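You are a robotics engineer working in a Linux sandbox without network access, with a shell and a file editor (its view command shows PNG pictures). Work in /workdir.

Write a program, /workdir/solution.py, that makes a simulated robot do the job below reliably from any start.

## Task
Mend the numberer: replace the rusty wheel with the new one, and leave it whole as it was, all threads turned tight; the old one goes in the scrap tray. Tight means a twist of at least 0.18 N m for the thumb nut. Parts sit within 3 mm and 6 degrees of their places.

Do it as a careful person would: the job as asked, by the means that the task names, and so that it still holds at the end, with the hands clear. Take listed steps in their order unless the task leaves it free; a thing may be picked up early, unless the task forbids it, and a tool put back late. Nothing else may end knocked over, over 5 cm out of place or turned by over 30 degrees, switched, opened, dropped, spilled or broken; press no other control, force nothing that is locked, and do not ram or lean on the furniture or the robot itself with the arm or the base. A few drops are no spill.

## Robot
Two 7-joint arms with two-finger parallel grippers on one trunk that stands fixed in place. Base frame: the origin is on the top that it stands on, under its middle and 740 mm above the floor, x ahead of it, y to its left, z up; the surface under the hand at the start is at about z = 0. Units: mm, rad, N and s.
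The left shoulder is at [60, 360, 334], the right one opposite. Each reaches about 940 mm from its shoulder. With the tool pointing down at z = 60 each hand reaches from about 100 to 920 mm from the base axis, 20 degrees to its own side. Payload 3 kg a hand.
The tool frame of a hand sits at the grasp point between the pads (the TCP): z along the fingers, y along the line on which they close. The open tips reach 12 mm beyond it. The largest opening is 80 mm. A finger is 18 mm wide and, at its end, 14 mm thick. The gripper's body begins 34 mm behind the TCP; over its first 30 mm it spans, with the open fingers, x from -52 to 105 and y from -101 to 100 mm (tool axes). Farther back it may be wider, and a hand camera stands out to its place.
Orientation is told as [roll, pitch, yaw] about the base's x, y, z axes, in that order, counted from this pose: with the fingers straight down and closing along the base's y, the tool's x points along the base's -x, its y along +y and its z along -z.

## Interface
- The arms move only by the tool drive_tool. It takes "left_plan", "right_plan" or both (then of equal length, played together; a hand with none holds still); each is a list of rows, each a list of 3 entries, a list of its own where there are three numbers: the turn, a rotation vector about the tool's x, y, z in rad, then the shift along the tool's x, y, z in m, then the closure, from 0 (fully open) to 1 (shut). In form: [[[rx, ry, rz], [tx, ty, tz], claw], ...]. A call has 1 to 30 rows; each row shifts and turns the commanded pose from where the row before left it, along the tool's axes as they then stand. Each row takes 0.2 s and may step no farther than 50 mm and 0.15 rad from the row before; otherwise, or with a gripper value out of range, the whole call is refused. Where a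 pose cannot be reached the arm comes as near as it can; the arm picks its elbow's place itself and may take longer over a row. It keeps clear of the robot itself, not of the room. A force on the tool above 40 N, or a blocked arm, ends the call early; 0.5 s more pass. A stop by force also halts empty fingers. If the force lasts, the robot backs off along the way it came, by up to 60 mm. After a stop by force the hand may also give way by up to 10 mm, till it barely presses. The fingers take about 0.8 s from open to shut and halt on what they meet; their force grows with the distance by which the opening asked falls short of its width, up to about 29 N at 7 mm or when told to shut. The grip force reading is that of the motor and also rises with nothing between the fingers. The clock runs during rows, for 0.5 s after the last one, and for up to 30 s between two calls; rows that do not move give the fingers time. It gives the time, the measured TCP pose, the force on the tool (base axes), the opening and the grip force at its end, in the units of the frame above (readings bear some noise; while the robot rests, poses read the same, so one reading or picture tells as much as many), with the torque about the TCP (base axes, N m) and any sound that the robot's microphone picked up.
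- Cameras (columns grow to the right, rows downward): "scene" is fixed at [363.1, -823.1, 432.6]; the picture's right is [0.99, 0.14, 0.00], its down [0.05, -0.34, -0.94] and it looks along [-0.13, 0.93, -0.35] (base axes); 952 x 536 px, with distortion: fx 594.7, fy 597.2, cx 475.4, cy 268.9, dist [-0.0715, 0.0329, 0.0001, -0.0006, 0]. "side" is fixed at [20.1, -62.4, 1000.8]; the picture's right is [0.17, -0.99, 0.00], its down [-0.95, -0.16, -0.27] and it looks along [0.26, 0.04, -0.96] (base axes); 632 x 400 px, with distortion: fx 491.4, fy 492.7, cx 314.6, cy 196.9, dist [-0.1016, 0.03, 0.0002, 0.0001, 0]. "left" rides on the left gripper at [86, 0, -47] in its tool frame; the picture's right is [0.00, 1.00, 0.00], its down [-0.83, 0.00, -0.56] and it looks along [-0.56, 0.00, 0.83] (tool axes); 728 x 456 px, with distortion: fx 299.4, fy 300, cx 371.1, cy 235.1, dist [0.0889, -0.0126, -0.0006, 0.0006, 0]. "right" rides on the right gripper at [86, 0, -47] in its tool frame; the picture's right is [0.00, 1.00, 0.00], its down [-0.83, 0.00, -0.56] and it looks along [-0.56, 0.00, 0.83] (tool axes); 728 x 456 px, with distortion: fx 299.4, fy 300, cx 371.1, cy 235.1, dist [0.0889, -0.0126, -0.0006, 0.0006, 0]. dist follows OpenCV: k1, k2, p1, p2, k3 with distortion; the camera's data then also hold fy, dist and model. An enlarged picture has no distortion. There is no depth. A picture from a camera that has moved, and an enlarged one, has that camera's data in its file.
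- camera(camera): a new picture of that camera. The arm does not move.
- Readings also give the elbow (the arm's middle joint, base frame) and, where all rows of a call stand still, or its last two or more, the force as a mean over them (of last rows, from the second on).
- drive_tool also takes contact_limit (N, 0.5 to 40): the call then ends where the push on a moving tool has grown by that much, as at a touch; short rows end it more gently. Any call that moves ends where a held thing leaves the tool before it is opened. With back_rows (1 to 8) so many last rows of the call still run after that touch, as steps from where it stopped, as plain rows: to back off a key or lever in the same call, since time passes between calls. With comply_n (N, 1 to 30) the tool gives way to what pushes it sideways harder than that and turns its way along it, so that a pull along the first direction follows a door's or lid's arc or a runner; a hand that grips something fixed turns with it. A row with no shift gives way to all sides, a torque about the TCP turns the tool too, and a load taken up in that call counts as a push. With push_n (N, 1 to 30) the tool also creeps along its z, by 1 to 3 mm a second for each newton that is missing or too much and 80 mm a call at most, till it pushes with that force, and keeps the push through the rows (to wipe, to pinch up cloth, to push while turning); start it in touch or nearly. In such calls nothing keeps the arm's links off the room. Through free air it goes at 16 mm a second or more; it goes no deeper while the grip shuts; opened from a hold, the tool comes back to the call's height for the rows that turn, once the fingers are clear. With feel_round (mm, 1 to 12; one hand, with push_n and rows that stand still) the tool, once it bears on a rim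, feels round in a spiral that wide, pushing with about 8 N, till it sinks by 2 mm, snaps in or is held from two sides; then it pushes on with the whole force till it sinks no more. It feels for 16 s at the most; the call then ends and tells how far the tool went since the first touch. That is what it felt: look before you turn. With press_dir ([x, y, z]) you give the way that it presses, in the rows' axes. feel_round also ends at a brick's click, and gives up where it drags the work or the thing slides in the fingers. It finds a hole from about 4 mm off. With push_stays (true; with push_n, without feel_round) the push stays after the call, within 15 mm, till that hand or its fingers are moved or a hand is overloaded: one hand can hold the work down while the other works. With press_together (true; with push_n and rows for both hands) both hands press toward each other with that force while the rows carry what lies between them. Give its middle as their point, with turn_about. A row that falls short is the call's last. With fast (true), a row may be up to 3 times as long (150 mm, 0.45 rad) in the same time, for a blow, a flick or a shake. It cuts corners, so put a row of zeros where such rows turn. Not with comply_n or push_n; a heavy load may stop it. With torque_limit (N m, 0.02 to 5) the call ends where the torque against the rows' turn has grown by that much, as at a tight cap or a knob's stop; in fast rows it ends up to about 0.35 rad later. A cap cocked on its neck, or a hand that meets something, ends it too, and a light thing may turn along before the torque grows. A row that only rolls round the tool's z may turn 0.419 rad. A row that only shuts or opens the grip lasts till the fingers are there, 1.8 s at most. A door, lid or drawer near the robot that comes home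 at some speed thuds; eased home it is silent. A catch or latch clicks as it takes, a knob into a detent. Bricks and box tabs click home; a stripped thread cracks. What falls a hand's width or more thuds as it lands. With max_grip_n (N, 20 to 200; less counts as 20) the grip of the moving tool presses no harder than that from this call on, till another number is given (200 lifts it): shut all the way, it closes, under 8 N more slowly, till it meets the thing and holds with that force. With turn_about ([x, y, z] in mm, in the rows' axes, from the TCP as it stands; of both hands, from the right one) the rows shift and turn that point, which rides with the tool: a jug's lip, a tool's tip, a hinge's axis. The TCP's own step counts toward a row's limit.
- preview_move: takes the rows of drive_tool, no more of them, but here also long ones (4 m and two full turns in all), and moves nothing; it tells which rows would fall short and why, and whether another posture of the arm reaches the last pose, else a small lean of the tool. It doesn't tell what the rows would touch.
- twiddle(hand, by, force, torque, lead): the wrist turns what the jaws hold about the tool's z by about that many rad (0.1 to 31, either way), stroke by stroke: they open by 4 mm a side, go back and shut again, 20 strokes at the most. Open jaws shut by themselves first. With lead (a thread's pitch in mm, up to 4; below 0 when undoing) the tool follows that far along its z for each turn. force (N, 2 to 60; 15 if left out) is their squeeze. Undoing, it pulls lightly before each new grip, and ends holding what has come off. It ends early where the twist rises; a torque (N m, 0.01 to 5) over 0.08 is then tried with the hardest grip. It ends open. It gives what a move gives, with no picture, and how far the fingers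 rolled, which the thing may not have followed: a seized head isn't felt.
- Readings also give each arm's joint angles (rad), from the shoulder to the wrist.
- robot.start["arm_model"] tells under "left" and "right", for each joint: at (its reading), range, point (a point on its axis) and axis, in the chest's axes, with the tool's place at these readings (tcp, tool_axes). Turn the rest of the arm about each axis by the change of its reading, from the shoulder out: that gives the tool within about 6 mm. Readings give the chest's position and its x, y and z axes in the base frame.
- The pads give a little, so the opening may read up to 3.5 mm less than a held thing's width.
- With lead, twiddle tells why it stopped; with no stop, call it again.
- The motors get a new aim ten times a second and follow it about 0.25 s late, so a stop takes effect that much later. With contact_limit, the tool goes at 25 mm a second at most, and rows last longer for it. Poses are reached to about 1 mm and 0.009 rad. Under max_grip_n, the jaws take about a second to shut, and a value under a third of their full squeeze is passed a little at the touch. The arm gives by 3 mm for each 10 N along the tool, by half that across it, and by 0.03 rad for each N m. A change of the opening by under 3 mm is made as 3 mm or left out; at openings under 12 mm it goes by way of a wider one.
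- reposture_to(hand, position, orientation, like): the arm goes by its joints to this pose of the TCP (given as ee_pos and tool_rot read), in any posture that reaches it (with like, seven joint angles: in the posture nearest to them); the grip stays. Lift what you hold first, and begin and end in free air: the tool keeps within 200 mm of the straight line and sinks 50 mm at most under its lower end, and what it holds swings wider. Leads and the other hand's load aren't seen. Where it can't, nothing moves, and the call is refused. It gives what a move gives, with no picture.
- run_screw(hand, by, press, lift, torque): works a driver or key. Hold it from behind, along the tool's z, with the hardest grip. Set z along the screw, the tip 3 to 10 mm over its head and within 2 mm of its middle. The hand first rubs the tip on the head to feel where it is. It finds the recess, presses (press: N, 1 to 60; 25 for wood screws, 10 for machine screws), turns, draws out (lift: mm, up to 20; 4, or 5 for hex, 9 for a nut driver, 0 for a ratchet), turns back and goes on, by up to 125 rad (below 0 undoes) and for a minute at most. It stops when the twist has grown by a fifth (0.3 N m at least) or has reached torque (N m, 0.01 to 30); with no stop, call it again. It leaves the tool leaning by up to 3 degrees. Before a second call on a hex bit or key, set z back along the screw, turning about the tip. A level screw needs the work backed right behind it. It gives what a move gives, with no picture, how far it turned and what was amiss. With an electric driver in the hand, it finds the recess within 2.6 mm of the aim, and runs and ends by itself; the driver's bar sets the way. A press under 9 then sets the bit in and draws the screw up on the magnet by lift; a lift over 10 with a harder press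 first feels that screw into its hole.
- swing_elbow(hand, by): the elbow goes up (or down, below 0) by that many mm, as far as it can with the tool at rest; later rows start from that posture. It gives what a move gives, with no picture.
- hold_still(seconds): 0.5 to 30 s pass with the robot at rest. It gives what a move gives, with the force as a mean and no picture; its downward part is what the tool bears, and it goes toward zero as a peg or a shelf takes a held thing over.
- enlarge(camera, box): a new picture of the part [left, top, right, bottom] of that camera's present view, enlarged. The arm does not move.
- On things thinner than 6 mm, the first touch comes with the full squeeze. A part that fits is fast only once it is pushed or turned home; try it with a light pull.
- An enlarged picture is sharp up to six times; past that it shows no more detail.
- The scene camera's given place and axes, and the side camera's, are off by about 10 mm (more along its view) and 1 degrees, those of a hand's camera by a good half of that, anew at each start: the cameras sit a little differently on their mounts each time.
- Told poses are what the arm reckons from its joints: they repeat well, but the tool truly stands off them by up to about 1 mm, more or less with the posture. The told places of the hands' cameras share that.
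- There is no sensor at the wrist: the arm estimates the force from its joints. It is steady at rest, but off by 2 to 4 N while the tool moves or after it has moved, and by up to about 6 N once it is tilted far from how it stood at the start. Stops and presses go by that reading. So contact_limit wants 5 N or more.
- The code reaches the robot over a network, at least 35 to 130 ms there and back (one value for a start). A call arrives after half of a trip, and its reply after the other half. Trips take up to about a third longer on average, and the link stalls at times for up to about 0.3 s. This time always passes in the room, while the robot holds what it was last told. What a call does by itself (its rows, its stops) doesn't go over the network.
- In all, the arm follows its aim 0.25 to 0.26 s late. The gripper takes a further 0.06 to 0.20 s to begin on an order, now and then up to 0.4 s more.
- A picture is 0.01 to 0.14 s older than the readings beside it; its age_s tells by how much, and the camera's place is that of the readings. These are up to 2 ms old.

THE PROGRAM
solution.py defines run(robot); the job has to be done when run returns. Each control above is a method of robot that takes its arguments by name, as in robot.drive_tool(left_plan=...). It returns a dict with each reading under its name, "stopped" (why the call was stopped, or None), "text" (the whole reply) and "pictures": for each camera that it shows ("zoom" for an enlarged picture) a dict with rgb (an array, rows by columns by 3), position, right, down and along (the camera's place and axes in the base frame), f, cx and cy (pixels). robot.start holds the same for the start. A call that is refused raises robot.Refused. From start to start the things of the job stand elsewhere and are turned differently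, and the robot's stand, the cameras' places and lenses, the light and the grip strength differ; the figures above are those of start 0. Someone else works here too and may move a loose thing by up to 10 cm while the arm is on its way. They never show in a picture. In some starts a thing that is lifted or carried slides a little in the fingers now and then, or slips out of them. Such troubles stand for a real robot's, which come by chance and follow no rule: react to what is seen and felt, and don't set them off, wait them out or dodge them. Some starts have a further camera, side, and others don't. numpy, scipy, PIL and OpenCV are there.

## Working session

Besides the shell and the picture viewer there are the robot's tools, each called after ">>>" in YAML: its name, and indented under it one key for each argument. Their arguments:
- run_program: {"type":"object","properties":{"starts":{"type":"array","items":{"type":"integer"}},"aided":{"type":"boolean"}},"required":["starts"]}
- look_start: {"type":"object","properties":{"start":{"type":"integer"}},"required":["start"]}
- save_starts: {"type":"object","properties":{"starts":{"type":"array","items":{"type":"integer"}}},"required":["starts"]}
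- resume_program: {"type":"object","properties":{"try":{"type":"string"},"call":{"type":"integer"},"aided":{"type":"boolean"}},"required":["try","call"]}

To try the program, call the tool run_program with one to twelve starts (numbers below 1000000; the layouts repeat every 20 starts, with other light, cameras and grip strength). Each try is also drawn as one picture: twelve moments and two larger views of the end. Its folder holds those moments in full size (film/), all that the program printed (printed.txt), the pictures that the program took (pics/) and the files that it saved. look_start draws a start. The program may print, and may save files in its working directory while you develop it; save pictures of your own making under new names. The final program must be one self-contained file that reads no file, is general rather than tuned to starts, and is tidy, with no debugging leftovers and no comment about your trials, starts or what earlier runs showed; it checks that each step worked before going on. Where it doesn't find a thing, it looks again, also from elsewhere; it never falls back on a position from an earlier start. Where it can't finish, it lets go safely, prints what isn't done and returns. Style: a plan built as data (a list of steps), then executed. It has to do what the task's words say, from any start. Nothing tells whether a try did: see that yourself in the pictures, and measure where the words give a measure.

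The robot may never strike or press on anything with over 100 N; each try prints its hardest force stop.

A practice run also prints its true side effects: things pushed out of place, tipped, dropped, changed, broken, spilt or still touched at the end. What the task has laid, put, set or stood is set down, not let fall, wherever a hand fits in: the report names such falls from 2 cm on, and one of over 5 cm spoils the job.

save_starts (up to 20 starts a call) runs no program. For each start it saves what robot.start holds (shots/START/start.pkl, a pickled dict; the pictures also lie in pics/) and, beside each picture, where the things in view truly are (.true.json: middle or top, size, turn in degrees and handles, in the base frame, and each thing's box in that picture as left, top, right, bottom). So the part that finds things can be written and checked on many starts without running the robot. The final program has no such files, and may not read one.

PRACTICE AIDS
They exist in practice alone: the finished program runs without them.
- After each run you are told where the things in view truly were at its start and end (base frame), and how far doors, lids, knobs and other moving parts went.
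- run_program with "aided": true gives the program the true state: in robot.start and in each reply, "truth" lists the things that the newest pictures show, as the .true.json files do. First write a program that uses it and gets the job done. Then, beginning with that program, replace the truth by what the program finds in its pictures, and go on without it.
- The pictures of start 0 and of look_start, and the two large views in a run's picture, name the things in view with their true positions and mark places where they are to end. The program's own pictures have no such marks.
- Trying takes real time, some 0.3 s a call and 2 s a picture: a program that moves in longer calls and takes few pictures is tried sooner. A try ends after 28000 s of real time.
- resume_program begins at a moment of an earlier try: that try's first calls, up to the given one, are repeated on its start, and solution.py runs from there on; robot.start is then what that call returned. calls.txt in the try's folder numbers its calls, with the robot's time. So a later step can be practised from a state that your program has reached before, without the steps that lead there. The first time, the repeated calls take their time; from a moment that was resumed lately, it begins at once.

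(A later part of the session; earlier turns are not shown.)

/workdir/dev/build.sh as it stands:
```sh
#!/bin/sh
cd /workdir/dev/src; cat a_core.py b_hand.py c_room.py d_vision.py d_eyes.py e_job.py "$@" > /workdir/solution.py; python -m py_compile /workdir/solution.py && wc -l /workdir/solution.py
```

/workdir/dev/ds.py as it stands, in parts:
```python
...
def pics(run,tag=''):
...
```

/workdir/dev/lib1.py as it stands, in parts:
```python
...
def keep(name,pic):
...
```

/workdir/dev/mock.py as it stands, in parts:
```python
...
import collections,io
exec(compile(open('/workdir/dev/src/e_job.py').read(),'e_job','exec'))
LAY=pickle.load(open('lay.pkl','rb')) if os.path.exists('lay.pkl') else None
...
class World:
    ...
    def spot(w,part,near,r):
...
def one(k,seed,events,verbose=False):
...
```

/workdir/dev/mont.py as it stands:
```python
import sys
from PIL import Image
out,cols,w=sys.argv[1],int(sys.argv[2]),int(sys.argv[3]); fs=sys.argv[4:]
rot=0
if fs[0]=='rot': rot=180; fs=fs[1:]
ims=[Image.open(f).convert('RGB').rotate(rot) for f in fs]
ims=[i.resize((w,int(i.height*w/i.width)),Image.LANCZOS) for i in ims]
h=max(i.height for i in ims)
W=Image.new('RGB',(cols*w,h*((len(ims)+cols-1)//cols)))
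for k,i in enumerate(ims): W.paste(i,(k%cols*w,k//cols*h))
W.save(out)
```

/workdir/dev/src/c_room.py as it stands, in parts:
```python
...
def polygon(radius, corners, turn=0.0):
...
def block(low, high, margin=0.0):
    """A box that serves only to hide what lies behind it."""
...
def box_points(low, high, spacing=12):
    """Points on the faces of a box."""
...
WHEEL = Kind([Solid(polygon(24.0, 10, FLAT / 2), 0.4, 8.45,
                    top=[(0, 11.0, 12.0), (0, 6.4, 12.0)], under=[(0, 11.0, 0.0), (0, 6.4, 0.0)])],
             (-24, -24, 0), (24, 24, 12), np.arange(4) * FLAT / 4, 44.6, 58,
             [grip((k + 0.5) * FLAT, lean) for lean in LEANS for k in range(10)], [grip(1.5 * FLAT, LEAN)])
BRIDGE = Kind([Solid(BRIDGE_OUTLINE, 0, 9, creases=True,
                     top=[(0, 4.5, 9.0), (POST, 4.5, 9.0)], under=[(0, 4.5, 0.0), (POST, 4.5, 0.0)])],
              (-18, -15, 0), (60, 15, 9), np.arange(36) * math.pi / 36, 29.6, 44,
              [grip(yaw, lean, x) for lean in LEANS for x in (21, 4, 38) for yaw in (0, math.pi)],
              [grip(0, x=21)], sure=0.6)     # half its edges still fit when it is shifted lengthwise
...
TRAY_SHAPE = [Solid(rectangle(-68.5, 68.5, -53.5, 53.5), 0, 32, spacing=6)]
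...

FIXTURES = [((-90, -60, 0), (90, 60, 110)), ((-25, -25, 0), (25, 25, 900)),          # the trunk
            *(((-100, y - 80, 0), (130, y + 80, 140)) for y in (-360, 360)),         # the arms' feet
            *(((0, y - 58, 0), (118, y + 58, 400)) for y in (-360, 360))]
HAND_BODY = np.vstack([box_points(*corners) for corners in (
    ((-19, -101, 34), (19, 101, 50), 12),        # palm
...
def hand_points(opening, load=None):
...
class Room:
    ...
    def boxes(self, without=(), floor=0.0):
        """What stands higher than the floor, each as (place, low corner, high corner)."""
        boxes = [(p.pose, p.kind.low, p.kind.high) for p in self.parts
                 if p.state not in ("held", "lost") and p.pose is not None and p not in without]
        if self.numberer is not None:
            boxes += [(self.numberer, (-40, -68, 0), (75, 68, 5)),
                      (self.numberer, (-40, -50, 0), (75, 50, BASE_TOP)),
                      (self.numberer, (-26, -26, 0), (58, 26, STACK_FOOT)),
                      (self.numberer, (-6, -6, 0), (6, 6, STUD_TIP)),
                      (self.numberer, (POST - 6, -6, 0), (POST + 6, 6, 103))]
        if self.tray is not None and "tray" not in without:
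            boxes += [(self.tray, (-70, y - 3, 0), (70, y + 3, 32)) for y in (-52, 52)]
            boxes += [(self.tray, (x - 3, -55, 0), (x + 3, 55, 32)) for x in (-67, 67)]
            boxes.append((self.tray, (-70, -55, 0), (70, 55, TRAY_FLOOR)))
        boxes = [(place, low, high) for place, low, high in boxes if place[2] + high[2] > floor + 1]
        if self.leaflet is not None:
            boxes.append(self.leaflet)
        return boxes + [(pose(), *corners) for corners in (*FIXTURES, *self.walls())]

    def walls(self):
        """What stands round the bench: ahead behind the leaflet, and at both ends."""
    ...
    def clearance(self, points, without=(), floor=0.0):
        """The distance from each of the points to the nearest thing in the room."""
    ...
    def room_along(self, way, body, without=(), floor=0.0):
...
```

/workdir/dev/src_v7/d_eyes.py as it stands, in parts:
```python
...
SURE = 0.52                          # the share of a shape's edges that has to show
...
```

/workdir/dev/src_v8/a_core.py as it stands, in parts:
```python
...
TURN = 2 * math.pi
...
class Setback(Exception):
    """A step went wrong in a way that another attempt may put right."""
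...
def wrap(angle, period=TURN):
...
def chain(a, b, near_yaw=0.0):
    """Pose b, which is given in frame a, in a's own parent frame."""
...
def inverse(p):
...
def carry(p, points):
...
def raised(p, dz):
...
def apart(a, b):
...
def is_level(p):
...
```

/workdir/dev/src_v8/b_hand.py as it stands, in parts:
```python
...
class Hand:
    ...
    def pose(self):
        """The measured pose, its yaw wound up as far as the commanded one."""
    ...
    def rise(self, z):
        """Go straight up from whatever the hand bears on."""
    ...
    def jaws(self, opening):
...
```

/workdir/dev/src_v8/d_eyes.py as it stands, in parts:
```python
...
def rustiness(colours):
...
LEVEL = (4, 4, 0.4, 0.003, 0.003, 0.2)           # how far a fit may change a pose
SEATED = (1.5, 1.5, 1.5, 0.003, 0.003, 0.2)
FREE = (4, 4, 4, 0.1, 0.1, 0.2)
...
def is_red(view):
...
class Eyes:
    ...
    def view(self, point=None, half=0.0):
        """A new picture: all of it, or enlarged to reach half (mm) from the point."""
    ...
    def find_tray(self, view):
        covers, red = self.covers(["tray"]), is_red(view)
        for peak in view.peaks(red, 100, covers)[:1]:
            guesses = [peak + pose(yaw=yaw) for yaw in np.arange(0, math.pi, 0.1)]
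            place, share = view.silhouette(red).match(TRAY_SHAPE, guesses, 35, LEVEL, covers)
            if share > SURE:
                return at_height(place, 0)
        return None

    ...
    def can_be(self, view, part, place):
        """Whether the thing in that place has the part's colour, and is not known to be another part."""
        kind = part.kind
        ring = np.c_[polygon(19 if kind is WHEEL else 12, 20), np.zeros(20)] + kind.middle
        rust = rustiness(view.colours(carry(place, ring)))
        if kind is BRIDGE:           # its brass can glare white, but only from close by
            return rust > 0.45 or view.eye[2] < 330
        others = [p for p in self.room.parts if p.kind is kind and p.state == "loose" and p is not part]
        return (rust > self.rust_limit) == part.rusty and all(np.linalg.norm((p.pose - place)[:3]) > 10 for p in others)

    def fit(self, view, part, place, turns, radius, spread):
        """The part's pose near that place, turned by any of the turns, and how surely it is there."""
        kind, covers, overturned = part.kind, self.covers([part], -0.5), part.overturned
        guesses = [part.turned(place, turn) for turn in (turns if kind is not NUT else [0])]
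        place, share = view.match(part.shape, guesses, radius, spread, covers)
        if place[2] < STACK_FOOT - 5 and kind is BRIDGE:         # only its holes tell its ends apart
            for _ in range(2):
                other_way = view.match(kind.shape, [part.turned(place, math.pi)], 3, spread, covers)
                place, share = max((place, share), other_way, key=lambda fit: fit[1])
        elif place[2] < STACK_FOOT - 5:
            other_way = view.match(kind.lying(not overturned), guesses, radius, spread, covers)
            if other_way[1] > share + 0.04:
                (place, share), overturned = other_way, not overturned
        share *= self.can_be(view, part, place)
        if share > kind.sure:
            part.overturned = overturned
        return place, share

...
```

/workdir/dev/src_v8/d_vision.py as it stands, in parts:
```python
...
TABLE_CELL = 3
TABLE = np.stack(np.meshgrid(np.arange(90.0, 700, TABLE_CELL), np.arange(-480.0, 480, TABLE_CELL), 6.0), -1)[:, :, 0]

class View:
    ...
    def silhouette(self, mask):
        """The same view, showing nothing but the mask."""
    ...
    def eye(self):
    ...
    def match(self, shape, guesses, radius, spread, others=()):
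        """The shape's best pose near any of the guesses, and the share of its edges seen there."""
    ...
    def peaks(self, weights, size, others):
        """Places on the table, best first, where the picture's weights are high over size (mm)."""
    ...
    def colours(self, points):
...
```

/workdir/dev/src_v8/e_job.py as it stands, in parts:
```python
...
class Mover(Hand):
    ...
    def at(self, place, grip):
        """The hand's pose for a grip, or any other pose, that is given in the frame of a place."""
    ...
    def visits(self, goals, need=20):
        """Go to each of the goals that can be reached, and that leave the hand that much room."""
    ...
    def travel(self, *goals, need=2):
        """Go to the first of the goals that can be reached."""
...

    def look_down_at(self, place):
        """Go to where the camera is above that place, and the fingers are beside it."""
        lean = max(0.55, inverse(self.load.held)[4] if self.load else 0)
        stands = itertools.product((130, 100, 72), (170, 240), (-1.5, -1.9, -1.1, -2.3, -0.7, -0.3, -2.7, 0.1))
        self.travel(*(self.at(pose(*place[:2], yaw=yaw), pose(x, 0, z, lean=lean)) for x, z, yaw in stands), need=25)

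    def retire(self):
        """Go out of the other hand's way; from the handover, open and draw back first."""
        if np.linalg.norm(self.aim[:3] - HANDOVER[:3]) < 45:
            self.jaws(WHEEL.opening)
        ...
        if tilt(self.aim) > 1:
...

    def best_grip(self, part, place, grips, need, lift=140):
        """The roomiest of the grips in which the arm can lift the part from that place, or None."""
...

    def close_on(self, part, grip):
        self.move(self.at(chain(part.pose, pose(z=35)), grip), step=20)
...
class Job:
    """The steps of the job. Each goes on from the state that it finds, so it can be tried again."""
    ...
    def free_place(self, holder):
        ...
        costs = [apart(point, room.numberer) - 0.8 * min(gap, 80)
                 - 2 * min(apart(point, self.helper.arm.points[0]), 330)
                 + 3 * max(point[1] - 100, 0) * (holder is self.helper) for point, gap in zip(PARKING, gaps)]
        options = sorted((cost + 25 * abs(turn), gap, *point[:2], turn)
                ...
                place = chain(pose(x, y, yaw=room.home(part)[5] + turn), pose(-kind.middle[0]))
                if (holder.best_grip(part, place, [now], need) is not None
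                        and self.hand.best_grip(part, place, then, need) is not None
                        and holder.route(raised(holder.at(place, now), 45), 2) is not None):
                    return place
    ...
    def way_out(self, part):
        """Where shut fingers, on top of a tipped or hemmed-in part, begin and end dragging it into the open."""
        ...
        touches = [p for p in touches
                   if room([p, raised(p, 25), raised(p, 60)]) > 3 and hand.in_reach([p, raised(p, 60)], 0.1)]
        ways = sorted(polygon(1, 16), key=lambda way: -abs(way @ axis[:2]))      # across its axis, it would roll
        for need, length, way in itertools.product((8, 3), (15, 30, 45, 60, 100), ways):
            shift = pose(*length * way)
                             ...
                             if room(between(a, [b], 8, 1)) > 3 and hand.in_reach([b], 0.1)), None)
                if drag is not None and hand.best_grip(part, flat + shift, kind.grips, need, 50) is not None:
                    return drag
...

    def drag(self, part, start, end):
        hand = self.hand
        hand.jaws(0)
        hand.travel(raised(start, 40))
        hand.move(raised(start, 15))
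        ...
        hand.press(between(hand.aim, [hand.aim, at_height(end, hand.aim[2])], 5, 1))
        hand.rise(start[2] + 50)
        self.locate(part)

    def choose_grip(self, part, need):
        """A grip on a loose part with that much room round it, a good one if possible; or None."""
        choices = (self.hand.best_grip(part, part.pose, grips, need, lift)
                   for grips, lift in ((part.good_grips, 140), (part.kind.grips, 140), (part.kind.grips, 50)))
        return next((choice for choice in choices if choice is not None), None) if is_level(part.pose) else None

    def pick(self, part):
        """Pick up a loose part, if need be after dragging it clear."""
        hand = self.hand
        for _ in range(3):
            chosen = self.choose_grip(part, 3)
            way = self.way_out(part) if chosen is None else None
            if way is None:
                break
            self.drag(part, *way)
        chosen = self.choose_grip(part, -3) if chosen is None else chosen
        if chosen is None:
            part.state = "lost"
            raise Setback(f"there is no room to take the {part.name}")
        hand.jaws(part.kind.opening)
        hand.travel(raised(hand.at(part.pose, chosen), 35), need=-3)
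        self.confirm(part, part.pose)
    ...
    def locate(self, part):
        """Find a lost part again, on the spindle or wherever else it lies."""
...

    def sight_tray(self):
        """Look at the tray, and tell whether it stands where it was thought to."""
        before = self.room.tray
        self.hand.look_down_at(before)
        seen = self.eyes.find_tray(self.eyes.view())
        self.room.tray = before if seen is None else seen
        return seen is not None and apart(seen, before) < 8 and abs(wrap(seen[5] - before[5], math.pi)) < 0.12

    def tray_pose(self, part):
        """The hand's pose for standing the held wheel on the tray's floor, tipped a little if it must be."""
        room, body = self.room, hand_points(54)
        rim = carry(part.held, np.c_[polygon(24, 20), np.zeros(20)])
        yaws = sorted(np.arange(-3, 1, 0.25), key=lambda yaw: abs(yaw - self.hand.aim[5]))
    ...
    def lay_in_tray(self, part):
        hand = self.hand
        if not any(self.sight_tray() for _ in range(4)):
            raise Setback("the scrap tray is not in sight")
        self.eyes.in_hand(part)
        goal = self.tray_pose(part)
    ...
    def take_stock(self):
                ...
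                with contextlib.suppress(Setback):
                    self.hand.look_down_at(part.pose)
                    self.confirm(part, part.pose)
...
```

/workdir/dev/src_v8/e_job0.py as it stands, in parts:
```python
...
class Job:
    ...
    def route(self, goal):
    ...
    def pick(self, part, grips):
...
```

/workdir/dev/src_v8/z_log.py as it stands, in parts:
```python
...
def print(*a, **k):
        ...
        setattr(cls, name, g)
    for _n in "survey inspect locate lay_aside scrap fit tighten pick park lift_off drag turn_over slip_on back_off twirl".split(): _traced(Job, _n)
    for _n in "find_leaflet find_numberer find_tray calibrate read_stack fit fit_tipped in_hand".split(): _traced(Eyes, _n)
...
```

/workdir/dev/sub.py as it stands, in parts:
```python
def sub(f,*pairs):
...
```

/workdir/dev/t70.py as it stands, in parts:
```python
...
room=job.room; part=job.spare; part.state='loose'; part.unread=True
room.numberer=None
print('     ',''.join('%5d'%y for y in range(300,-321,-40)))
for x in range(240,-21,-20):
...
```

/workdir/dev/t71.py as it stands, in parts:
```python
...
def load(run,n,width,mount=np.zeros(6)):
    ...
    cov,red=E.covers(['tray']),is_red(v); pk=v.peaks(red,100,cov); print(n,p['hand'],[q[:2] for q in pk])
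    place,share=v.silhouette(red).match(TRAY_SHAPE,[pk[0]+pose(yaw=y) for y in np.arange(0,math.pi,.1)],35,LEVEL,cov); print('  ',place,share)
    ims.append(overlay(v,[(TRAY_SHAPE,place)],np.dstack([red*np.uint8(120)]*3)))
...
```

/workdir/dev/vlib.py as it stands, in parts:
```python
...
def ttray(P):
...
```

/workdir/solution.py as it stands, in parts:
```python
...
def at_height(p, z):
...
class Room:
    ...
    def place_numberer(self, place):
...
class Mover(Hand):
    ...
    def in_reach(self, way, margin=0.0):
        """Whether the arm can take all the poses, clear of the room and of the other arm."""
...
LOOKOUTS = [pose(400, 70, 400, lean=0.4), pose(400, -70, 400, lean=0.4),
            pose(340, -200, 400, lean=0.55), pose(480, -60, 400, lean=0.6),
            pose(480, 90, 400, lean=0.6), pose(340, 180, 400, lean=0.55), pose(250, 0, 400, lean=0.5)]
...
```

View /workdir/dev/m.png

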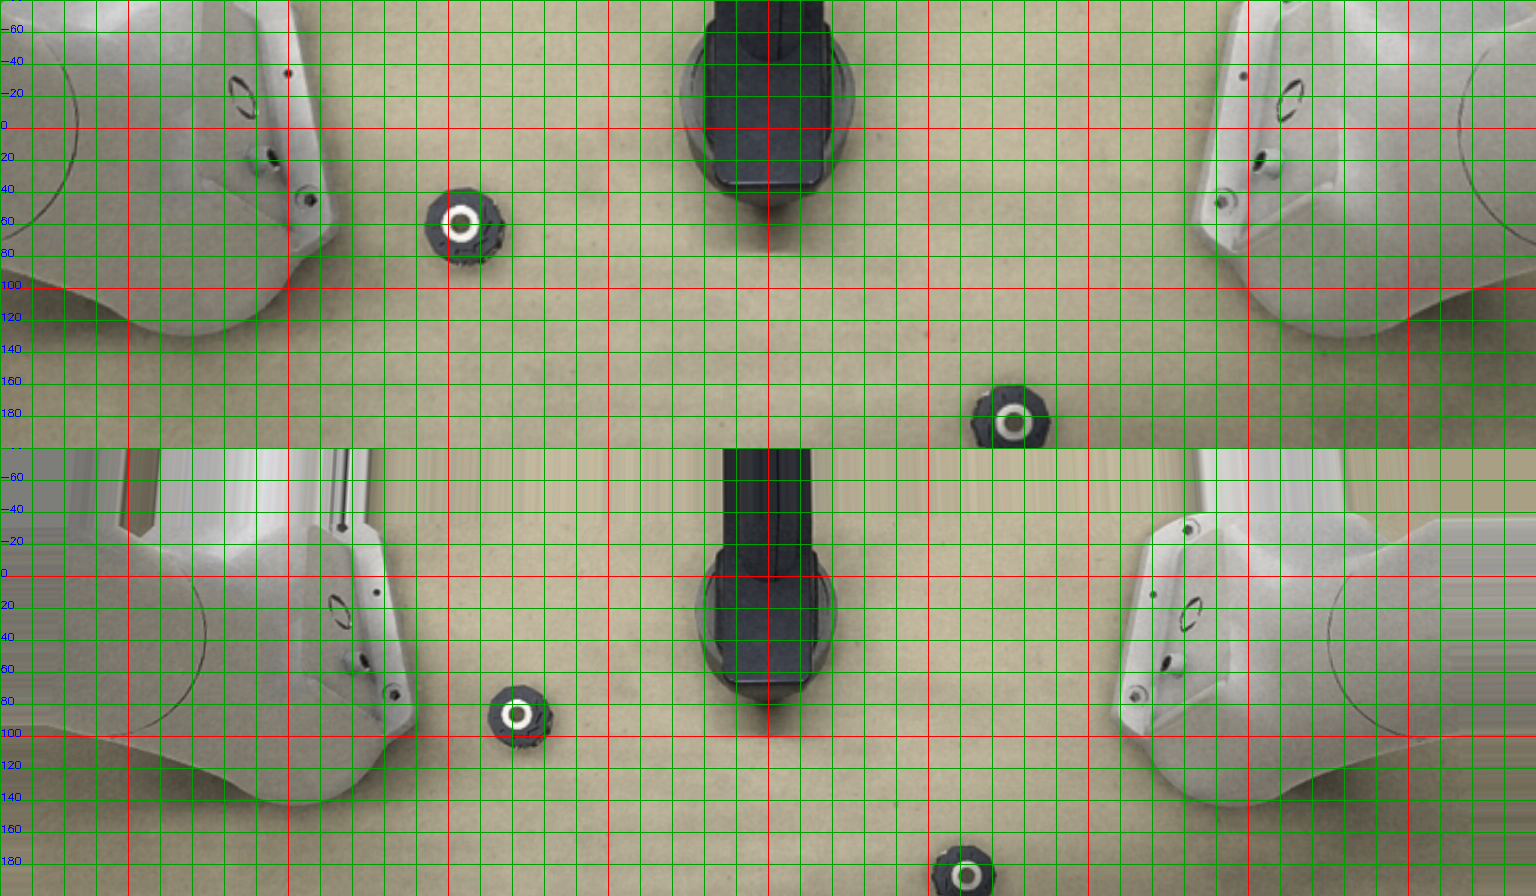

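View /workdir/dev/m2.png

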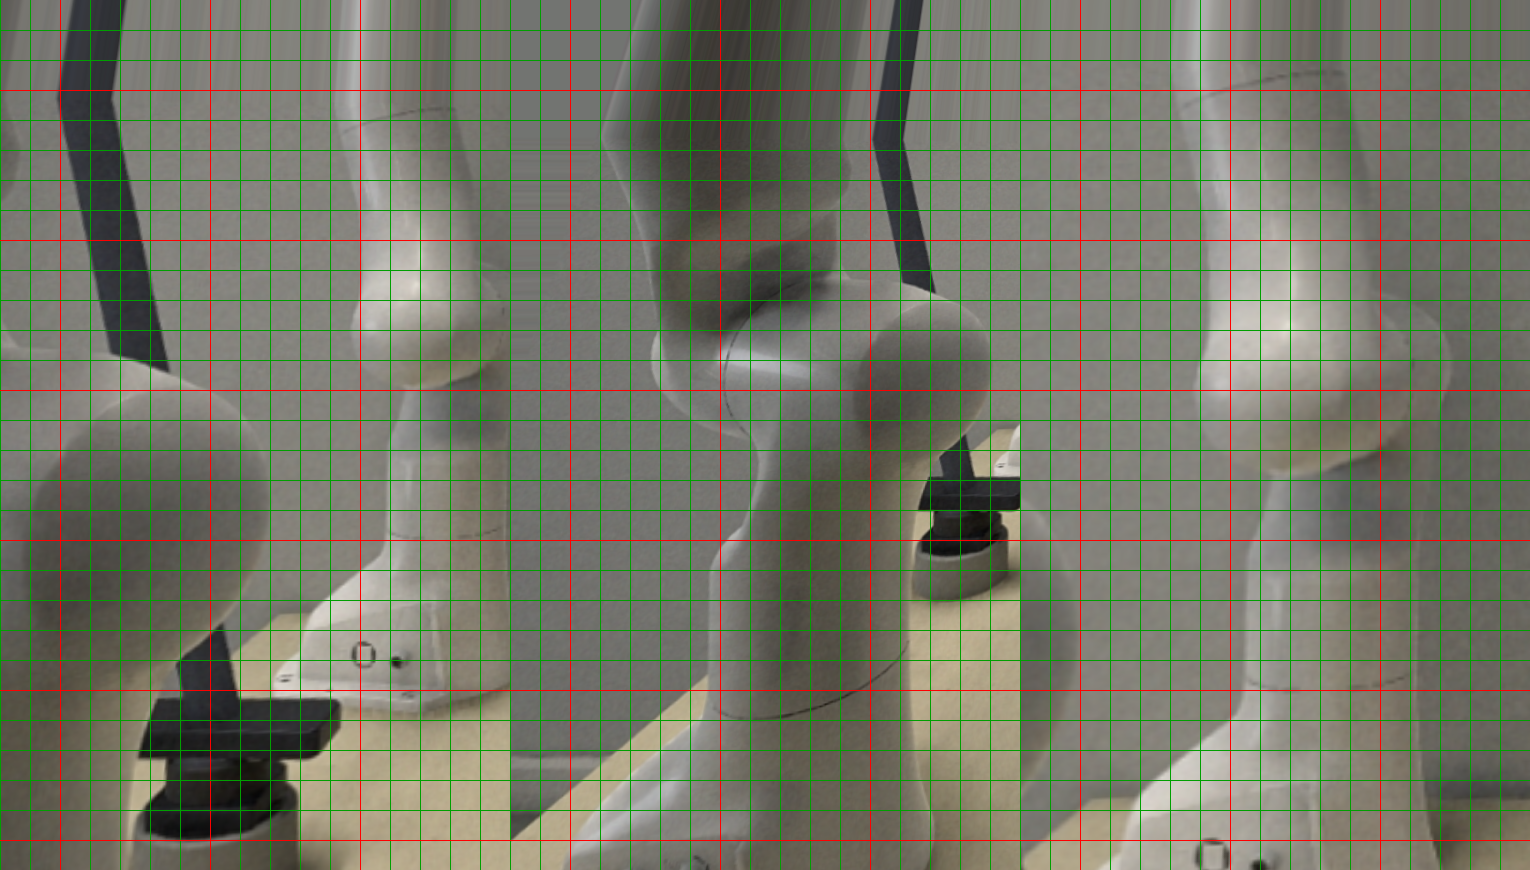

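```bash
cd /workdir/dev; cp -r src src_v9; cat > e.py <<'E'
from sub import sub
sub('c_room.py',
(('FIXTURES = [','HAND_BODY ='),'''FIXTURES = [(pose(), (-52, -52, 0), (52, 52, 65)), (pose(), (-50, -36, 0), (80, 36, 100)),       # the trunk
            (pose(z=100, lean=-0.2), (-25, -25, 0), (25, 25, 800)),
            *((pose(60, y), *corners) for y in (-360, 360)                                       # the arms' feet
              for corners in (((-155, -92, 0), (15, 92, 22)), ((-155, -72, 0), (0, 72, 120)))),
            *((pose(60, y, yaw=k * TURN / 8), (-68, -28, 0), (68, 28, 400))                      # their round columns
              for y in (-360, 360) for k in range(4))]
'''),
("return boxes + [(pose(), *corners) for corners in (*FIXTURES, *self.walls())]","return boxes + FIXTURES + [(pose(), *corners) for corners in self.walls()]"))
sub('d_vision.py',("np.arange(90.0, 700, TABLE_CELL)","np.arange(0.0, 700, TABLE_CELL)"))
sub('d_eyes.py',
(("        kind = part.kind\n        ring = np.c_","    def fit(self"),'''        kind = part.kind
        if any(apart(carry(p.pose, p.kind.middle), carry(place, kind.middle)) < 20
               for p in self.room.parts if p.state == "loose" and p is not part):
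            return False
        ring = np.c_[polygon(19 if kind is WHEEL else 12, 20), np.zeros(20)] + kind.middle
        rust = rustiness(view.colours(carry(place, ring)))
        if kind is BRIDGE:           # its brass can glare white, but only from close by
            return rust > 0.45 or view.eye[2] < 330
        return (rust > self.rust_limit) == part.rusty

'''))
E
python e.py; sed -i 's/^for k,L in enum.*$//; s/range(300,-321,-40)/range(340,-341,-40)/g' t70.py; OMP_NUM_THREADS=1 timeout 570 python t70.py
```

```text
        340  300  260  220  180  140  100   60   20  -20  -60 -100 -140 -180 -220 -260 -300 -340
  240    gR   gR   gR   gR   gR   gR   gR   gR   gR   gR   gR   gR   gR   gR   gR   gR   gR   g 
  220    gR   gR   gR   gR   gR   gR   gR   gR   gR   gR   gR   gR   gR   gR   gR   gR   g    g 
  200    .R   .R   gR   gR   gR   gR   gR   gR   gR   gR   gR   gR   gR   gR   gR   g    g    g 
  180    .    .R   .R   gR   gR   gR   gR   gR   gR   gR   gR   gR   gR   gR   g    g    g    . 
  160    .    .R   .R   gR   gR   gR   gR   gR   gR   gR   gR   gR   gR   gR   g    g    g    . 
  140     #   .    .    gR   gR   gR   gR   gR   gR   gR   gR   gR   gR   gR   g    g    .     #
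  120     #    #   .    .R   gR   gR   gR   gR   d    d    gR   gR   gR   gR   g    .     #    #
  100     #    #   .    .    gR   gR   gR   d     #    #   d    g    gR   g    g    .     #    #
   80     #    #    #   .    gR   -R   gR   d     #    #   d    g    g    g    g     #    #    #
   60     #    #    #   .    gR   .R   gR    #    #    #    #   g    g    g    g     #    #    #
   40     #    #    #   .    .R   .    d     #    #    #    #   d    g    g    g     #    #    #
   20     #    #    #   .    d    .    d     #    #    #    #   .    -    g    .     #    #    #
    0     #    #    #   .    g    .    -     #    #    #    #   .    .    .    .     #    #    #
  -20     #    #    #   g    g    g    g     #    #    #    #   .    .    .    .     #    #    #
```

```bash
cd /workdir/dev; python mont.py m.png 4 380 ../runs/044_start11[0-7]/film/00_0s.png; python mont.py m2.png 4 380 ../shots/[0-9]/pics/000_scene.png ../shots/1[0-9]/pics/000_scene.png
```

```text
(no output)
```

View /workdir/dev/m2.png

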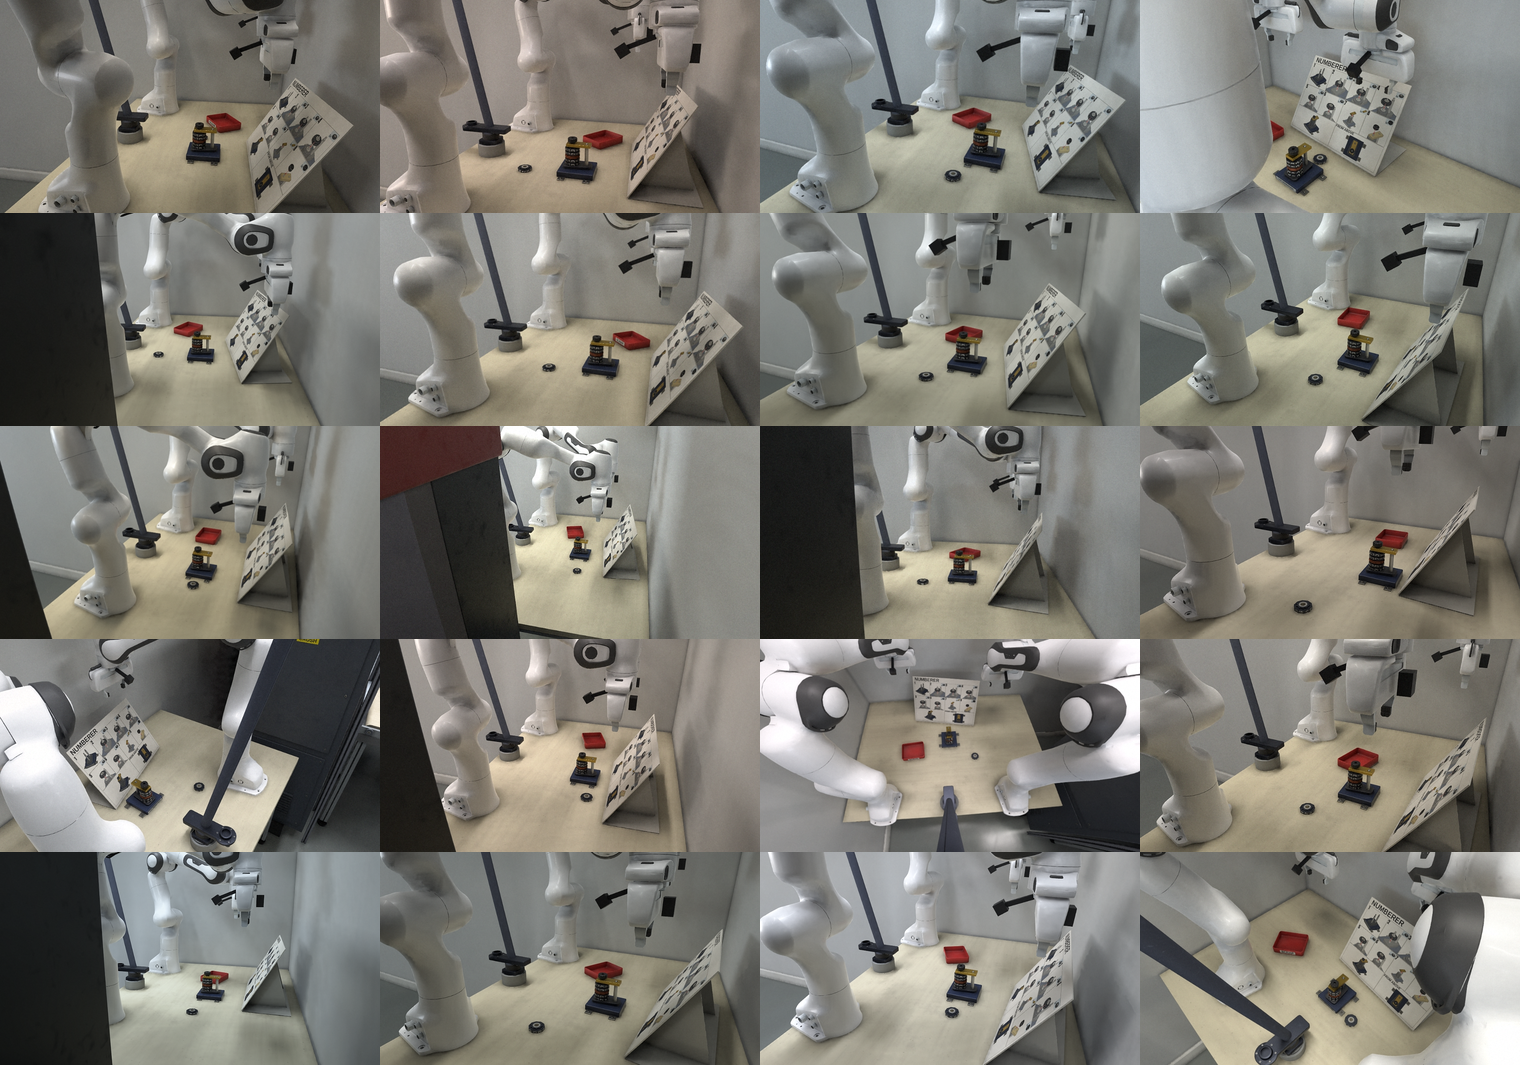

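```bash
cd /workdir/dev; cat > t78.py <<'E'
from mock import *
import mock
N=int(sys.argv[2]); pick=Job.pick; tot=collections.Counter()
def hook(self,part):
    W=mock.W; keep=part.pose; H=self.hand; res=[]
    if part not in done:
      done.add(part); w0=H.w; H.w=part.kind.opening
      for _ in range(N):
        part.pose=q=W.spot(part,keep,100)
        if part.kind is BRIDGE: part.pose=q=np.r_[q[:5],keep[5]+W.rng.uniform(-.8,.8)]
        if self.room.clearance(carry(q,box_points(part.kind.low,part.kind.high)),[part]).min()<5: continue
        g=self.choose_grip(part,3); c='g'
        if g is None:
            way=self.way_out(part); c='d'
            if way is None: g=self.choose_grip(part,-3); c='-' if g is not None else '.'
            else:
                H.w=0
                if H.route(raised(way[0],40),2) is None: c='D'
                H.w=part.kind.opening
        if g is not None and H.route(raised(H.at(q,g),35),-3) is None: c='G'
        tot[c]+=1
        if c in '.GD-': res.append((c,*q[:2].round().astype(int).tolist()))
      H.w=w0
      if res: print(k,part.name,keep[:2].round(),res,flush=True)
    part.pose=keep; return pick(self,part)
Job.pick=hook
for k in range(int(sys.argv[1]),20,2):
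    done=set(); one(k,0,0)
print(tot)
E
export OMP_NUM_THREADS=1 GAP=8; (timeout 575 python t78.py 0 25 > a.txt & timeout 575 python t78.py 1 25 > b.txt; wait); cat a.txt b.txt
```

```text
6 0 OK 254 8 45s [] {"6 new wheel [ 256. -203.] [('G', 168, -227)]": 1, "6 wheel 4 [ 385. -325.] [('G', 304, -365)]": 1}
10 0 OK 261 8 48s [] {"10 bridge [ 339. -325.] [('G', 370, -395)]": 1}
12 0 OK 267 8 49s [] {"12 new wheel [ 150. -210.] [('G', 168, -303), ('.', 104, -252)]": 1, "12 wheel 4 [160. 125.] [('G', 81, 132)]": 1}
Counter({'g': 1210, 'd': 19, 'G': 5, '.': 1})
7 0 OK 248 8 52s [] {"7 new wheel [ 270. -228.] [('G', 219, -288), ('G', 225, -283)]": 1, "7 wheel 4 [210.  50.] [('G', 133, 93), ('G', 138, 94)]": 1}
9 0 OK 252 8 37s [] {"9 bridge [ 289. -225.] [('G', 213, -256)]": 1}
11 0 OK 247 8 49s [] {"11 new wheel [ 274. -277.] [('G', 182, -259), ('G', 228, -305)]": 1}
17 0 OK 247 8 39s [] {"17 new wheel [ 258. -230.] [('G', 181, -255), ('G', 232, -308)]": 1}
19 0 OK 280 7 107s [] {"19 wheel 4 [485. 300.] [('D', 543, 265), ('.', 553, 230), ('.', 567, 2": 1, "19 wheel 5 [185. 225.] [('.', 177, 258), ('.', 161, 258), ('.', 124, 2": 1, "19 bridge [ 164. -200.] [('G', 188, -242), ('.', 117, -255), ('.', 136": 1}
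Counter({'g': 1181, 'd': 17, '.': 16, 'G': 12, 'D': 1})
```

```bash
cd /workdir/dev; md5sum ../solution.py; diff -rq src src_v8; cat > t79.py <<'E'
from mock import *
import mock
for k,x,y,kind in ((6,168,-227,0),(6,304,-365,0),(12,168,-303,0),(12,81,132,0),(7,219,-288,0),(7,133,93,0),(11,182,-259,0),(11,228,-305,0),(17,181,-255,0),(12,64,-187,0)):
    job=Job(Robot); mock.W=World(job,LAY[k],np.random.default_rng(0),0); room=job.room; L=LAY[k]
    room.place_numberer(L['N']); room.tray=L['tray']; room.leaflet=L['leaflet']
    part=job.spare; part.state='loose'; part.unread=True; H=job.hand; H.w=58; out=[]
    for yaw in (0,.16,.32,.48):
        part.pose=pose(x,y,yaw=yaw); g=job.choose_grip(part,3)
        if g is None: out.append('none'); continue
        goal=raised(H.at(part.pose,g),35); r=''
        for s in (LOOKOUTS[2],LOOKOUTS[0],at_height(H.neutral,200),H.neutral):
            H.aim=s; r+='+' if H.route(goal,-3) is not None else '-'
        out.append((goal[4:].round(2).tolist(),r,[z for z in (70,110,150,200,260,330,400) if H.in_reach([at_height(goal,z)])]))
    print(k,x,y,out,flush=True)
E
OMP_NUM_THREADS=1 python t79.py
```

```text
3b35a6abb1d114e9f9180653de4b53f4  ../solution.py
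Files src/c_room.py and src_v8/c_room.py differ
Files src/d_eyes.py and src_v8/d_eyes.py differ
Files src/d_vision.py and src_v8/d_vision.py differ
6 168 -227 [([-0.25, -2.2], '++++', [70, 110, 150, 200, 260, 330, 400]), ([-0.25, -2.67], '----', [70, 150, 200, 260, 330, 400]), ([-0.25, -2.51], '++++', [70, 110, 150, 200, 260, 330, 400]), ([-0.25, -2.35], '++++', [70, 110, 150, 200, 260, 330, 400])]
6 304 -365 [([0.0, -1.57], '++++', [70, 110, 150, 200]), ([0.0, -1.41], '++++', [70, 110, 150, 200]), ([0.0, -1.88], '++++', [70, 110, 150, 200]), ([0.0, -1.72], '++++', [70, 110, 150, 200])]
12 168 -303 [([0.66, -0.31], '----', [70, 110, 150, 200, 260]), 'none', 'none', ([0.66, -0.46], '----', [70, 110, 150, 200, 260])]
12 81 132 ['none', 'none', ([0.66, 0.01], '----', [70]), 'none']
7 219 -288 [([0.35, -0.31], '++++', [70, 110, 150, 200, 260]), ([0.5, -0.78], '++++', [70, 110, 150, 200]), ([0.35, -0.62], '----', [150, 200]), ([0.35, -0.46], '++++', [70, 110, 150, 200, 260])]
7 133 93 [([0.66, 0.31], '++++', [70, 110, 150]), ([0.35, -0.15], '++++', [70, 110, 150]), ([0.35, 0.01], '++++', [70, 110, 150]), ([0.5, 0.17], '++++', [70, 110, 150])]
11 182 -259 [([0.5, -0.31], '+---', [70, 150, 200, 260]), ([0.5, -0.15], '++++', [70, 110, 150, 200, 260, 330]), ([0.5, 0.01], '++++', [70, 110, 150, 200, 260, 330, 400]), ([0.5, 0.17], '++++', [70, 110, 150, 200, 260, 330, 400])]
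11 228 -305 [([0.5, -0.94], '++++', [70, 110, 150, 200]), ([0.35, -0.78], '+---', [70, 150, 200]), ([-0.25, -3.14], '+---', [70, 200, 260]), ([-0.25, -2.98], '+---', [70, 200, 260])]
17 181 -255 [([0.5, -0.31], '++++', [70, 110, 150, 200, 260, 330]), ([0.5, -0.15], '++++', [70, 110, 150, 200, 260, 330, 400]), ([0.5, 0.01], '++++', [70, 110, 150, 200, 260, 330, 400]), ([0.5, 0.17], '++++', [70, 110, 150, 200, 260, 330, 400])]
12 64 -187 [([0.66, 0.31], '++++', [70, 110, 150, 200, 260, 330, 400]), ([0.5, 0.47], '++++', [70, 110, 150, 200, 260, 330, 400]), ([0.5, -3.76], '++++', [70, 110, 150, 200, 260, 330, 400]), ([0.66, 0.79], '++++', [70, 110, 150, 200, 260, 330, 400])]
```

```bash
cd /workdir/dev; cat > e.py <<'E'
from sub import sub
sub('e_job.py',
(('    def look_down_at','    def retire'),'''    def stands_over(self, place):
        """Poses, best first, in which the camera is above that place and the fingers are beside it."""
        lean = max(0.55, inverse(self.load.held)[4] if self.load else 0)
        stands = itertools.product((130, 100, 72), (170, 240), (-1.5, -1.9, -1.1, -2.3, -0.7, -0.3, -2.7, 0.1))
        return [self.at(pose(*place[:2], yaw=yaw), pose(x, 0, z, lean=lean)) for x, z, yaw in stands]

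'''),
(('    def best_grip','    def close_on'),'''    def open_grips(self, part, place, grips, need, lift=140):
        """Those of the grips, roomiest first, in which the arm can lift the part from that place."""
        body, options = hand_points(part.kind.opening), []
        for grip in grips:
            way = [raised(self.at(place, grip), dz) for dz in (0, 10, 25, 50, 90, 140)]
            room = self.room.room_along(way, body, [part], place[2])
            if room > need and self.in_reach([way[0], raised(way[0], lift)], 0.15):
                options.append((3 * abs(way[0][5] - self.mid_yaw) + 12 * abs(grip[4]) - 3 * min(room, 15), grip))
        return [grip for _, grip in sorted(options, key=lambda option: option[0])]

'''),
('''                 - 2 * min(apart(point, self.helper.arm.points[0]), 330)
''','''                 - 2 * sum(min(apart(point, hand.arm.points[0]), 330) for hand in (self.hand, self.helper))
'''),
('''                if (holder.best_grip(part, place, [now], need) is not None
                        and self.hand.best_grip(part, place, then, need) is not None
''','''                if (holder.open_grips(part, place, [now], need) and self.hand.open_grips(part, place, then, need)
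'''),
('''                   if room([p, raised(p, 25), raised(p, 60)]) > 3 and hand.in_reach([p, raised(p, 60)], 0.1)]
''','''                   if room([p, raised(p, 25), raised(p, 60)]) > 3 and hand.in_reach([p, raised(p, 60)], 0.1)]
        touches = list(itertools.islice((p for p in touches if hand.route(raised(p, 40), 2)), 24))
'''),
("if drag is not None and hand.best_grip(part, flat + shift, kind.grips, need, 50) is not None:","if drag is not None and hand.open_grips(part, flat + shift, kind.grips, need, 50):"),
('''        hand.jaws(0)
        hand.travel(raised(start, 40))''','''        hand.travel(raised(start, 40))'''),
(('    def choose_grip','        if chosen is None:\n            part.state'),'''    def choose_grip(self, part, need):
        """Open the hand for a loose part and choose a grip with that much room, a good one if possible; or None."""
        hand = self.hand
        hand.jaws(part.kind.opening)
        choices = (grip for grips, lift in ((part.good_grips, 140), (part.kind.grips, 140), (part.kind.grips, 50))
                   for grip in hand.open_grips(part, part.pose, grips, need, lift)
                   if hand.route(raised(hand.at(part.pose, grip), 35), need))
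        return next(choices, None) if is_level(part.pose) else None

    def pick(self, part):
        """Pick up a loose part, if need be after dragging it clear."""
        hand = self.hand
        for _ in range(3):
            chosen = self.choose_grip(part, 3)
            if chosen is not None or not self.drag_clear(part):
                break
        chosen = self.choose_grip(part, -3) if chosen is None else chosen
'''),
('''        hand.jaws(part.kind.opening)
        hand.travel(raised(hand.at(part.pose, chosen), 35), need=-3)''','''        hand.travel(raised(hand.at(part.pose, chosen), 35), need=-3)'''),
('''    def drag(self, part, start, end):
        hand = self.hand
''','''    def drag_clear(self, part):
        """Drag a part into the open, and tell whether there was a way to do so."""
        hand = self.hand
        hand.jaws(0)
        way = self.way_out(part)
        if way is None:
            return False
        start, end = way
'''),
('''        hand.rise(start[2] + 50)
        self.locate(part)
''','''        hand.rise(start[2] + 50)
        self.locate(part)
        return True
'''),
(('    def sight_tray','    def tray_pose'),'''    def sight_tray(self):
        """Look at the tray until it is seen to stand where it was last seen."""
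        room = self.room
        for _ in itertools.islice(self.hand.visits(self.hand.stands_over(room.tray), 25), 8):
            before, seen = room.tray, self.eyes.find_tray(self.eyes.view())
            if seen is not None:
                room.tray = seen
                if apart(seen, before) < 8 and abs(wrap(seen[5] - before[5], math.pi)) < 0.12:
                    return
        raise Setback("the scrap tray is not in sight")

'''),
('''        if not any(self.sight_tray() for _ in range(4)):
            raise Setback("the scrap tray is not in sight")
''','''        self.sight_tray()
'''),
("self.hand.look_down_at(part.pose)","self.hand.travel(*self.hand.stands_over(part.pose), need=25)"))
sub('d_eyes.py',("match(TRAY_SHAPE, guesses, 35, LEVEL, covers)","match(TRAY_SHAPE, guesses, 35, UPRIGHT, covers)"),
("SEATED = (1.5","UPRIGHT = (4, 4, 4, 0.003, 0.003, 0.2)\nSEATED = (1.5"))
E
python e.py; sed -i 's/ lift_off drag / lift_off drag_clear /' src/z_log.py
sed -i 's/35,LEVEL,cov/35,UPRIGHT,cov/' t71.py; python t71.py | grep -v array
cat > t72.py <<'E'
from vlib import *
import glob
R={}
for run in sorted(glob.glob('/workdir/runs/0[34]?_start*'))[-75:]:
    r=os.path.basename(run)
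    for p in pics(r,'sight_tray')[:2]+pics(r,'locate')[:2]:
        if not [t for t in p['truth'] if 'tray' in t['name']] or 'mount' not in p: continue
        v=view(p,p['mount']); red=is_red(v); s=v.silhouette(red); T=ttray([p])
        others=[([block(WHEEL.low,WHEEL.high,3)],chain(p['hand'],p['held']))] if p['held'] is not None else []
        pk=v.peaks(red,100,others)
        if not pk: continue
        for n,sp in (('level',LEVEL),('upright',UPRIGHT)):
            place,share=s.match(TRAY_SHAPE,[pk[0]+pose(yaw=y) for y in np.arange(0,math.pi,.1)],35,sp,others)
            R.setdefault((p['tag'],n),[]).append((share,apart(place,T),abs(wrap(place[5]-T[5],math.pi))))
for k,v in sorted(R.items()):
    v=np.array(v); ok=v[:,0]>SURE; print(k,len(v),ok.sum(),'share',np.percentile(v[:,0],[0,5,10,50]),'err',np.percentile(v[ok,1],[50,90,100]),v[ok,2].max().round(3))
E
OMP_NUM_THREADS=1 timeout 500 python t72.py
```

```text
   [333.47 215.31   4.27   0.     0.     1.03] 0.8410132749890266
   [333.49 215.17   4.32   0.     0.     1.03] 0.8395940065355412
   [333.48 215.28   4.4    0.     0.     1.03] 0.8426432852195012
   [333.48 215.24   4.45   0.    -0.     1.03] 0.8386318002649998
   [333.64 215.27   4.04   0.     0.     1.03] 0.8408518472379258
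('locate', 'level') 98 98 share [0.53 0.71 0.72 0.89] err [ 1.47  3.53 24.6 ] 1.569
('locate', 'upright') 98 98 share [0.7  0.74 0.77 0.9 ] err [ 2.95  5.76 26.29] 1.57
('sight_tray', 'level') 77 76 share [0.51 0.63 0.65 0.86] err [0.99 2.06 2.49] 0.016
('sight_tray', 'upright') 77 77 share [0.81 0.83 0.84 0.85] err [1.26 1.89 2.52] 0.013
```

```bash
cd /workdir/dev; sed -i 's/^            R.setdefault/            if n=="upright" and (share<.78 or apart(place,T)>7): print(r,p["file"][-8:],p["hand"][:2].round(),T[:2],round(share,2),round(apart(place,T)),s.shows(carry(place,TRAY_SHAPE[0].points)).mean().round(2))\n&/' t72.py; export OMP_NUM_THREADS=1; timeout 500 python t72.py & 
cat > t78.py <<'E'
from mock import *
import mock
N=int(sys.argv[2]); pick=Job.pick; tot=collections.Counter(); OUT=sys.stdout
def hook(self,part):
    W=mock.W; keep=part.pose; H=self.hand; res=[]
    if part not in done:
      done.add(part); a0=H.aim; H.aim=min(LOOKOUTS,key=lambda p:apart(p,keep))
      for _ in range(N):
        part.pose=q=W.spot(part,keep,100)
        if part.kind is BRIDGE: part.pose=q=np.r_[q[:5],keep[5]+W.rng.uniform(-.8,.8)]
        if self.room.clearance(carry(q,box_points(part.kind.low,part.kind.high)),[part]).min()<5: continue
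        t=time.time(); c='g'
        if self.choose_grip(part,3) is None:
            H.w=0; c='d' if self.way_out(part) else '-' if self.choose_grip(part,-3) is not None else '.'
        tot[c]+=1
        if c in '.-' or time.time()-t>15: res.append((c,*q[:2].round().astype(int).tolist(),round(time.time()-t)))
      H.aim=a0
      if res: print(k,part.name,keep[:2].round(),res,flush=True,file=OUT)
    part.pose=keep; return pick(self,part)
Job.pick=hook
for k in range(int(sys.argv[1]),20,2):
    done=set(); one(k,int(sys.argv[3]),0)
print(tot)
E
GAP=8 timeout 575 python t78.py 1 15 0; wait
```

```text
1 bridge [ 389. -325.] [('d', 408, -396, 16)]
034_start72 p011.pkl [250.  -0.] [413. 299.] 0.83 25 0.49
034_start72 p017.pkl [250.  -0.] [413. 299.] 0.87 25 0.48
035_start60 p011.pkl [250.  -0.] [368. 188.] 0.74 3 0.8
035_start92 p011.pkl [250.  -0.] [413. 299.] 0.88 26 0.45
036_start60 p011.pkl [250.   0.] [368. 188.] 0.74 2 0.8
036_start72 p011.pkl [251.  -0.] [413. 299.] 0.83 25 0.49
036_start72 p023.pkl [250.  -1.] [413. 299.] 0.81 24 0.5
037_start72 p011.pkl [250.  -0.] [413. 299.] 0.82 25 0.49
037_start80 p011.pkl [250.  -0.] [368. 188.] 0.7 3 0.77
038_start0 p011.pkl [250.   0.] [368. 188.] 0.72 3 0.78
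038_start0 p029.pkl [250.   0.] [368. 188.] 0.72 4 0.78
039_start0 p011.pkl [251.  -0.] [368. 188.] 0.73 4 0.78
039_start0 p022.pkl [ 340. -200.] [368. 188.] 0.78 5 1.0
039_start5 p011.pkl [400. -70.] [486. 193.] 0.78 2 1.0
040_start0 p011.pkl [251.  -0.] [368. 188.] 0.74 8 0.76
040_start0 p022.pkl [ 340. -200.] [368. 188.] 0.78 4 1.0
040_start5 p011.pkl [400. -70.] [486. 193.] 0.77 2 1.0
041_start63 p023.pkl [340. 180.] [469. 200.] 0.77 0 1.0
041_start72 p011.pkl [250.   0.] [413. 299.] 0.82 24 0.49
041_start77 p011.pkl [400. -70.] [308. 239.] 0.92 7 1.0
042_start83 p014.pkl [250.   0.] [469. 200.] 0.76 2 0.53
042_start85 p011.pkl [401. -70.] [486. 193.] 0.76 1 1.0
042_start85 p033.pkl [ 341. -200.] [486. 193.] 0.74 4 0.85
('locate', 'level') 98 98 share [0.53 0.71 0.72 0.89] err [ 1.47  3.53 24.6 ] 1.569
('locate', 'upright') 98 98 share [0.7  0.74 0.77 0.9 ] err [ 2.95  5.76 26.29] 1.57
('sight_tray', 'level') 77 76 share [0.51 0.63 0.65 0.86] err [0.99 2.06 2.49] 0.016
('sight_tray', 'upright') 77 77 share [0.81 0.83 0.84 0.85] err [1.26 1.89 2.52] 0.013
19 wheel 4 [485. 300.] [('.', 584, 288, 2), ('.', 552, 229, 2), ('.', 572, 286, 3), ('.', 541, 238, 2)]
Counter({'g': 726, 'd': 6, '.': 4})
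```

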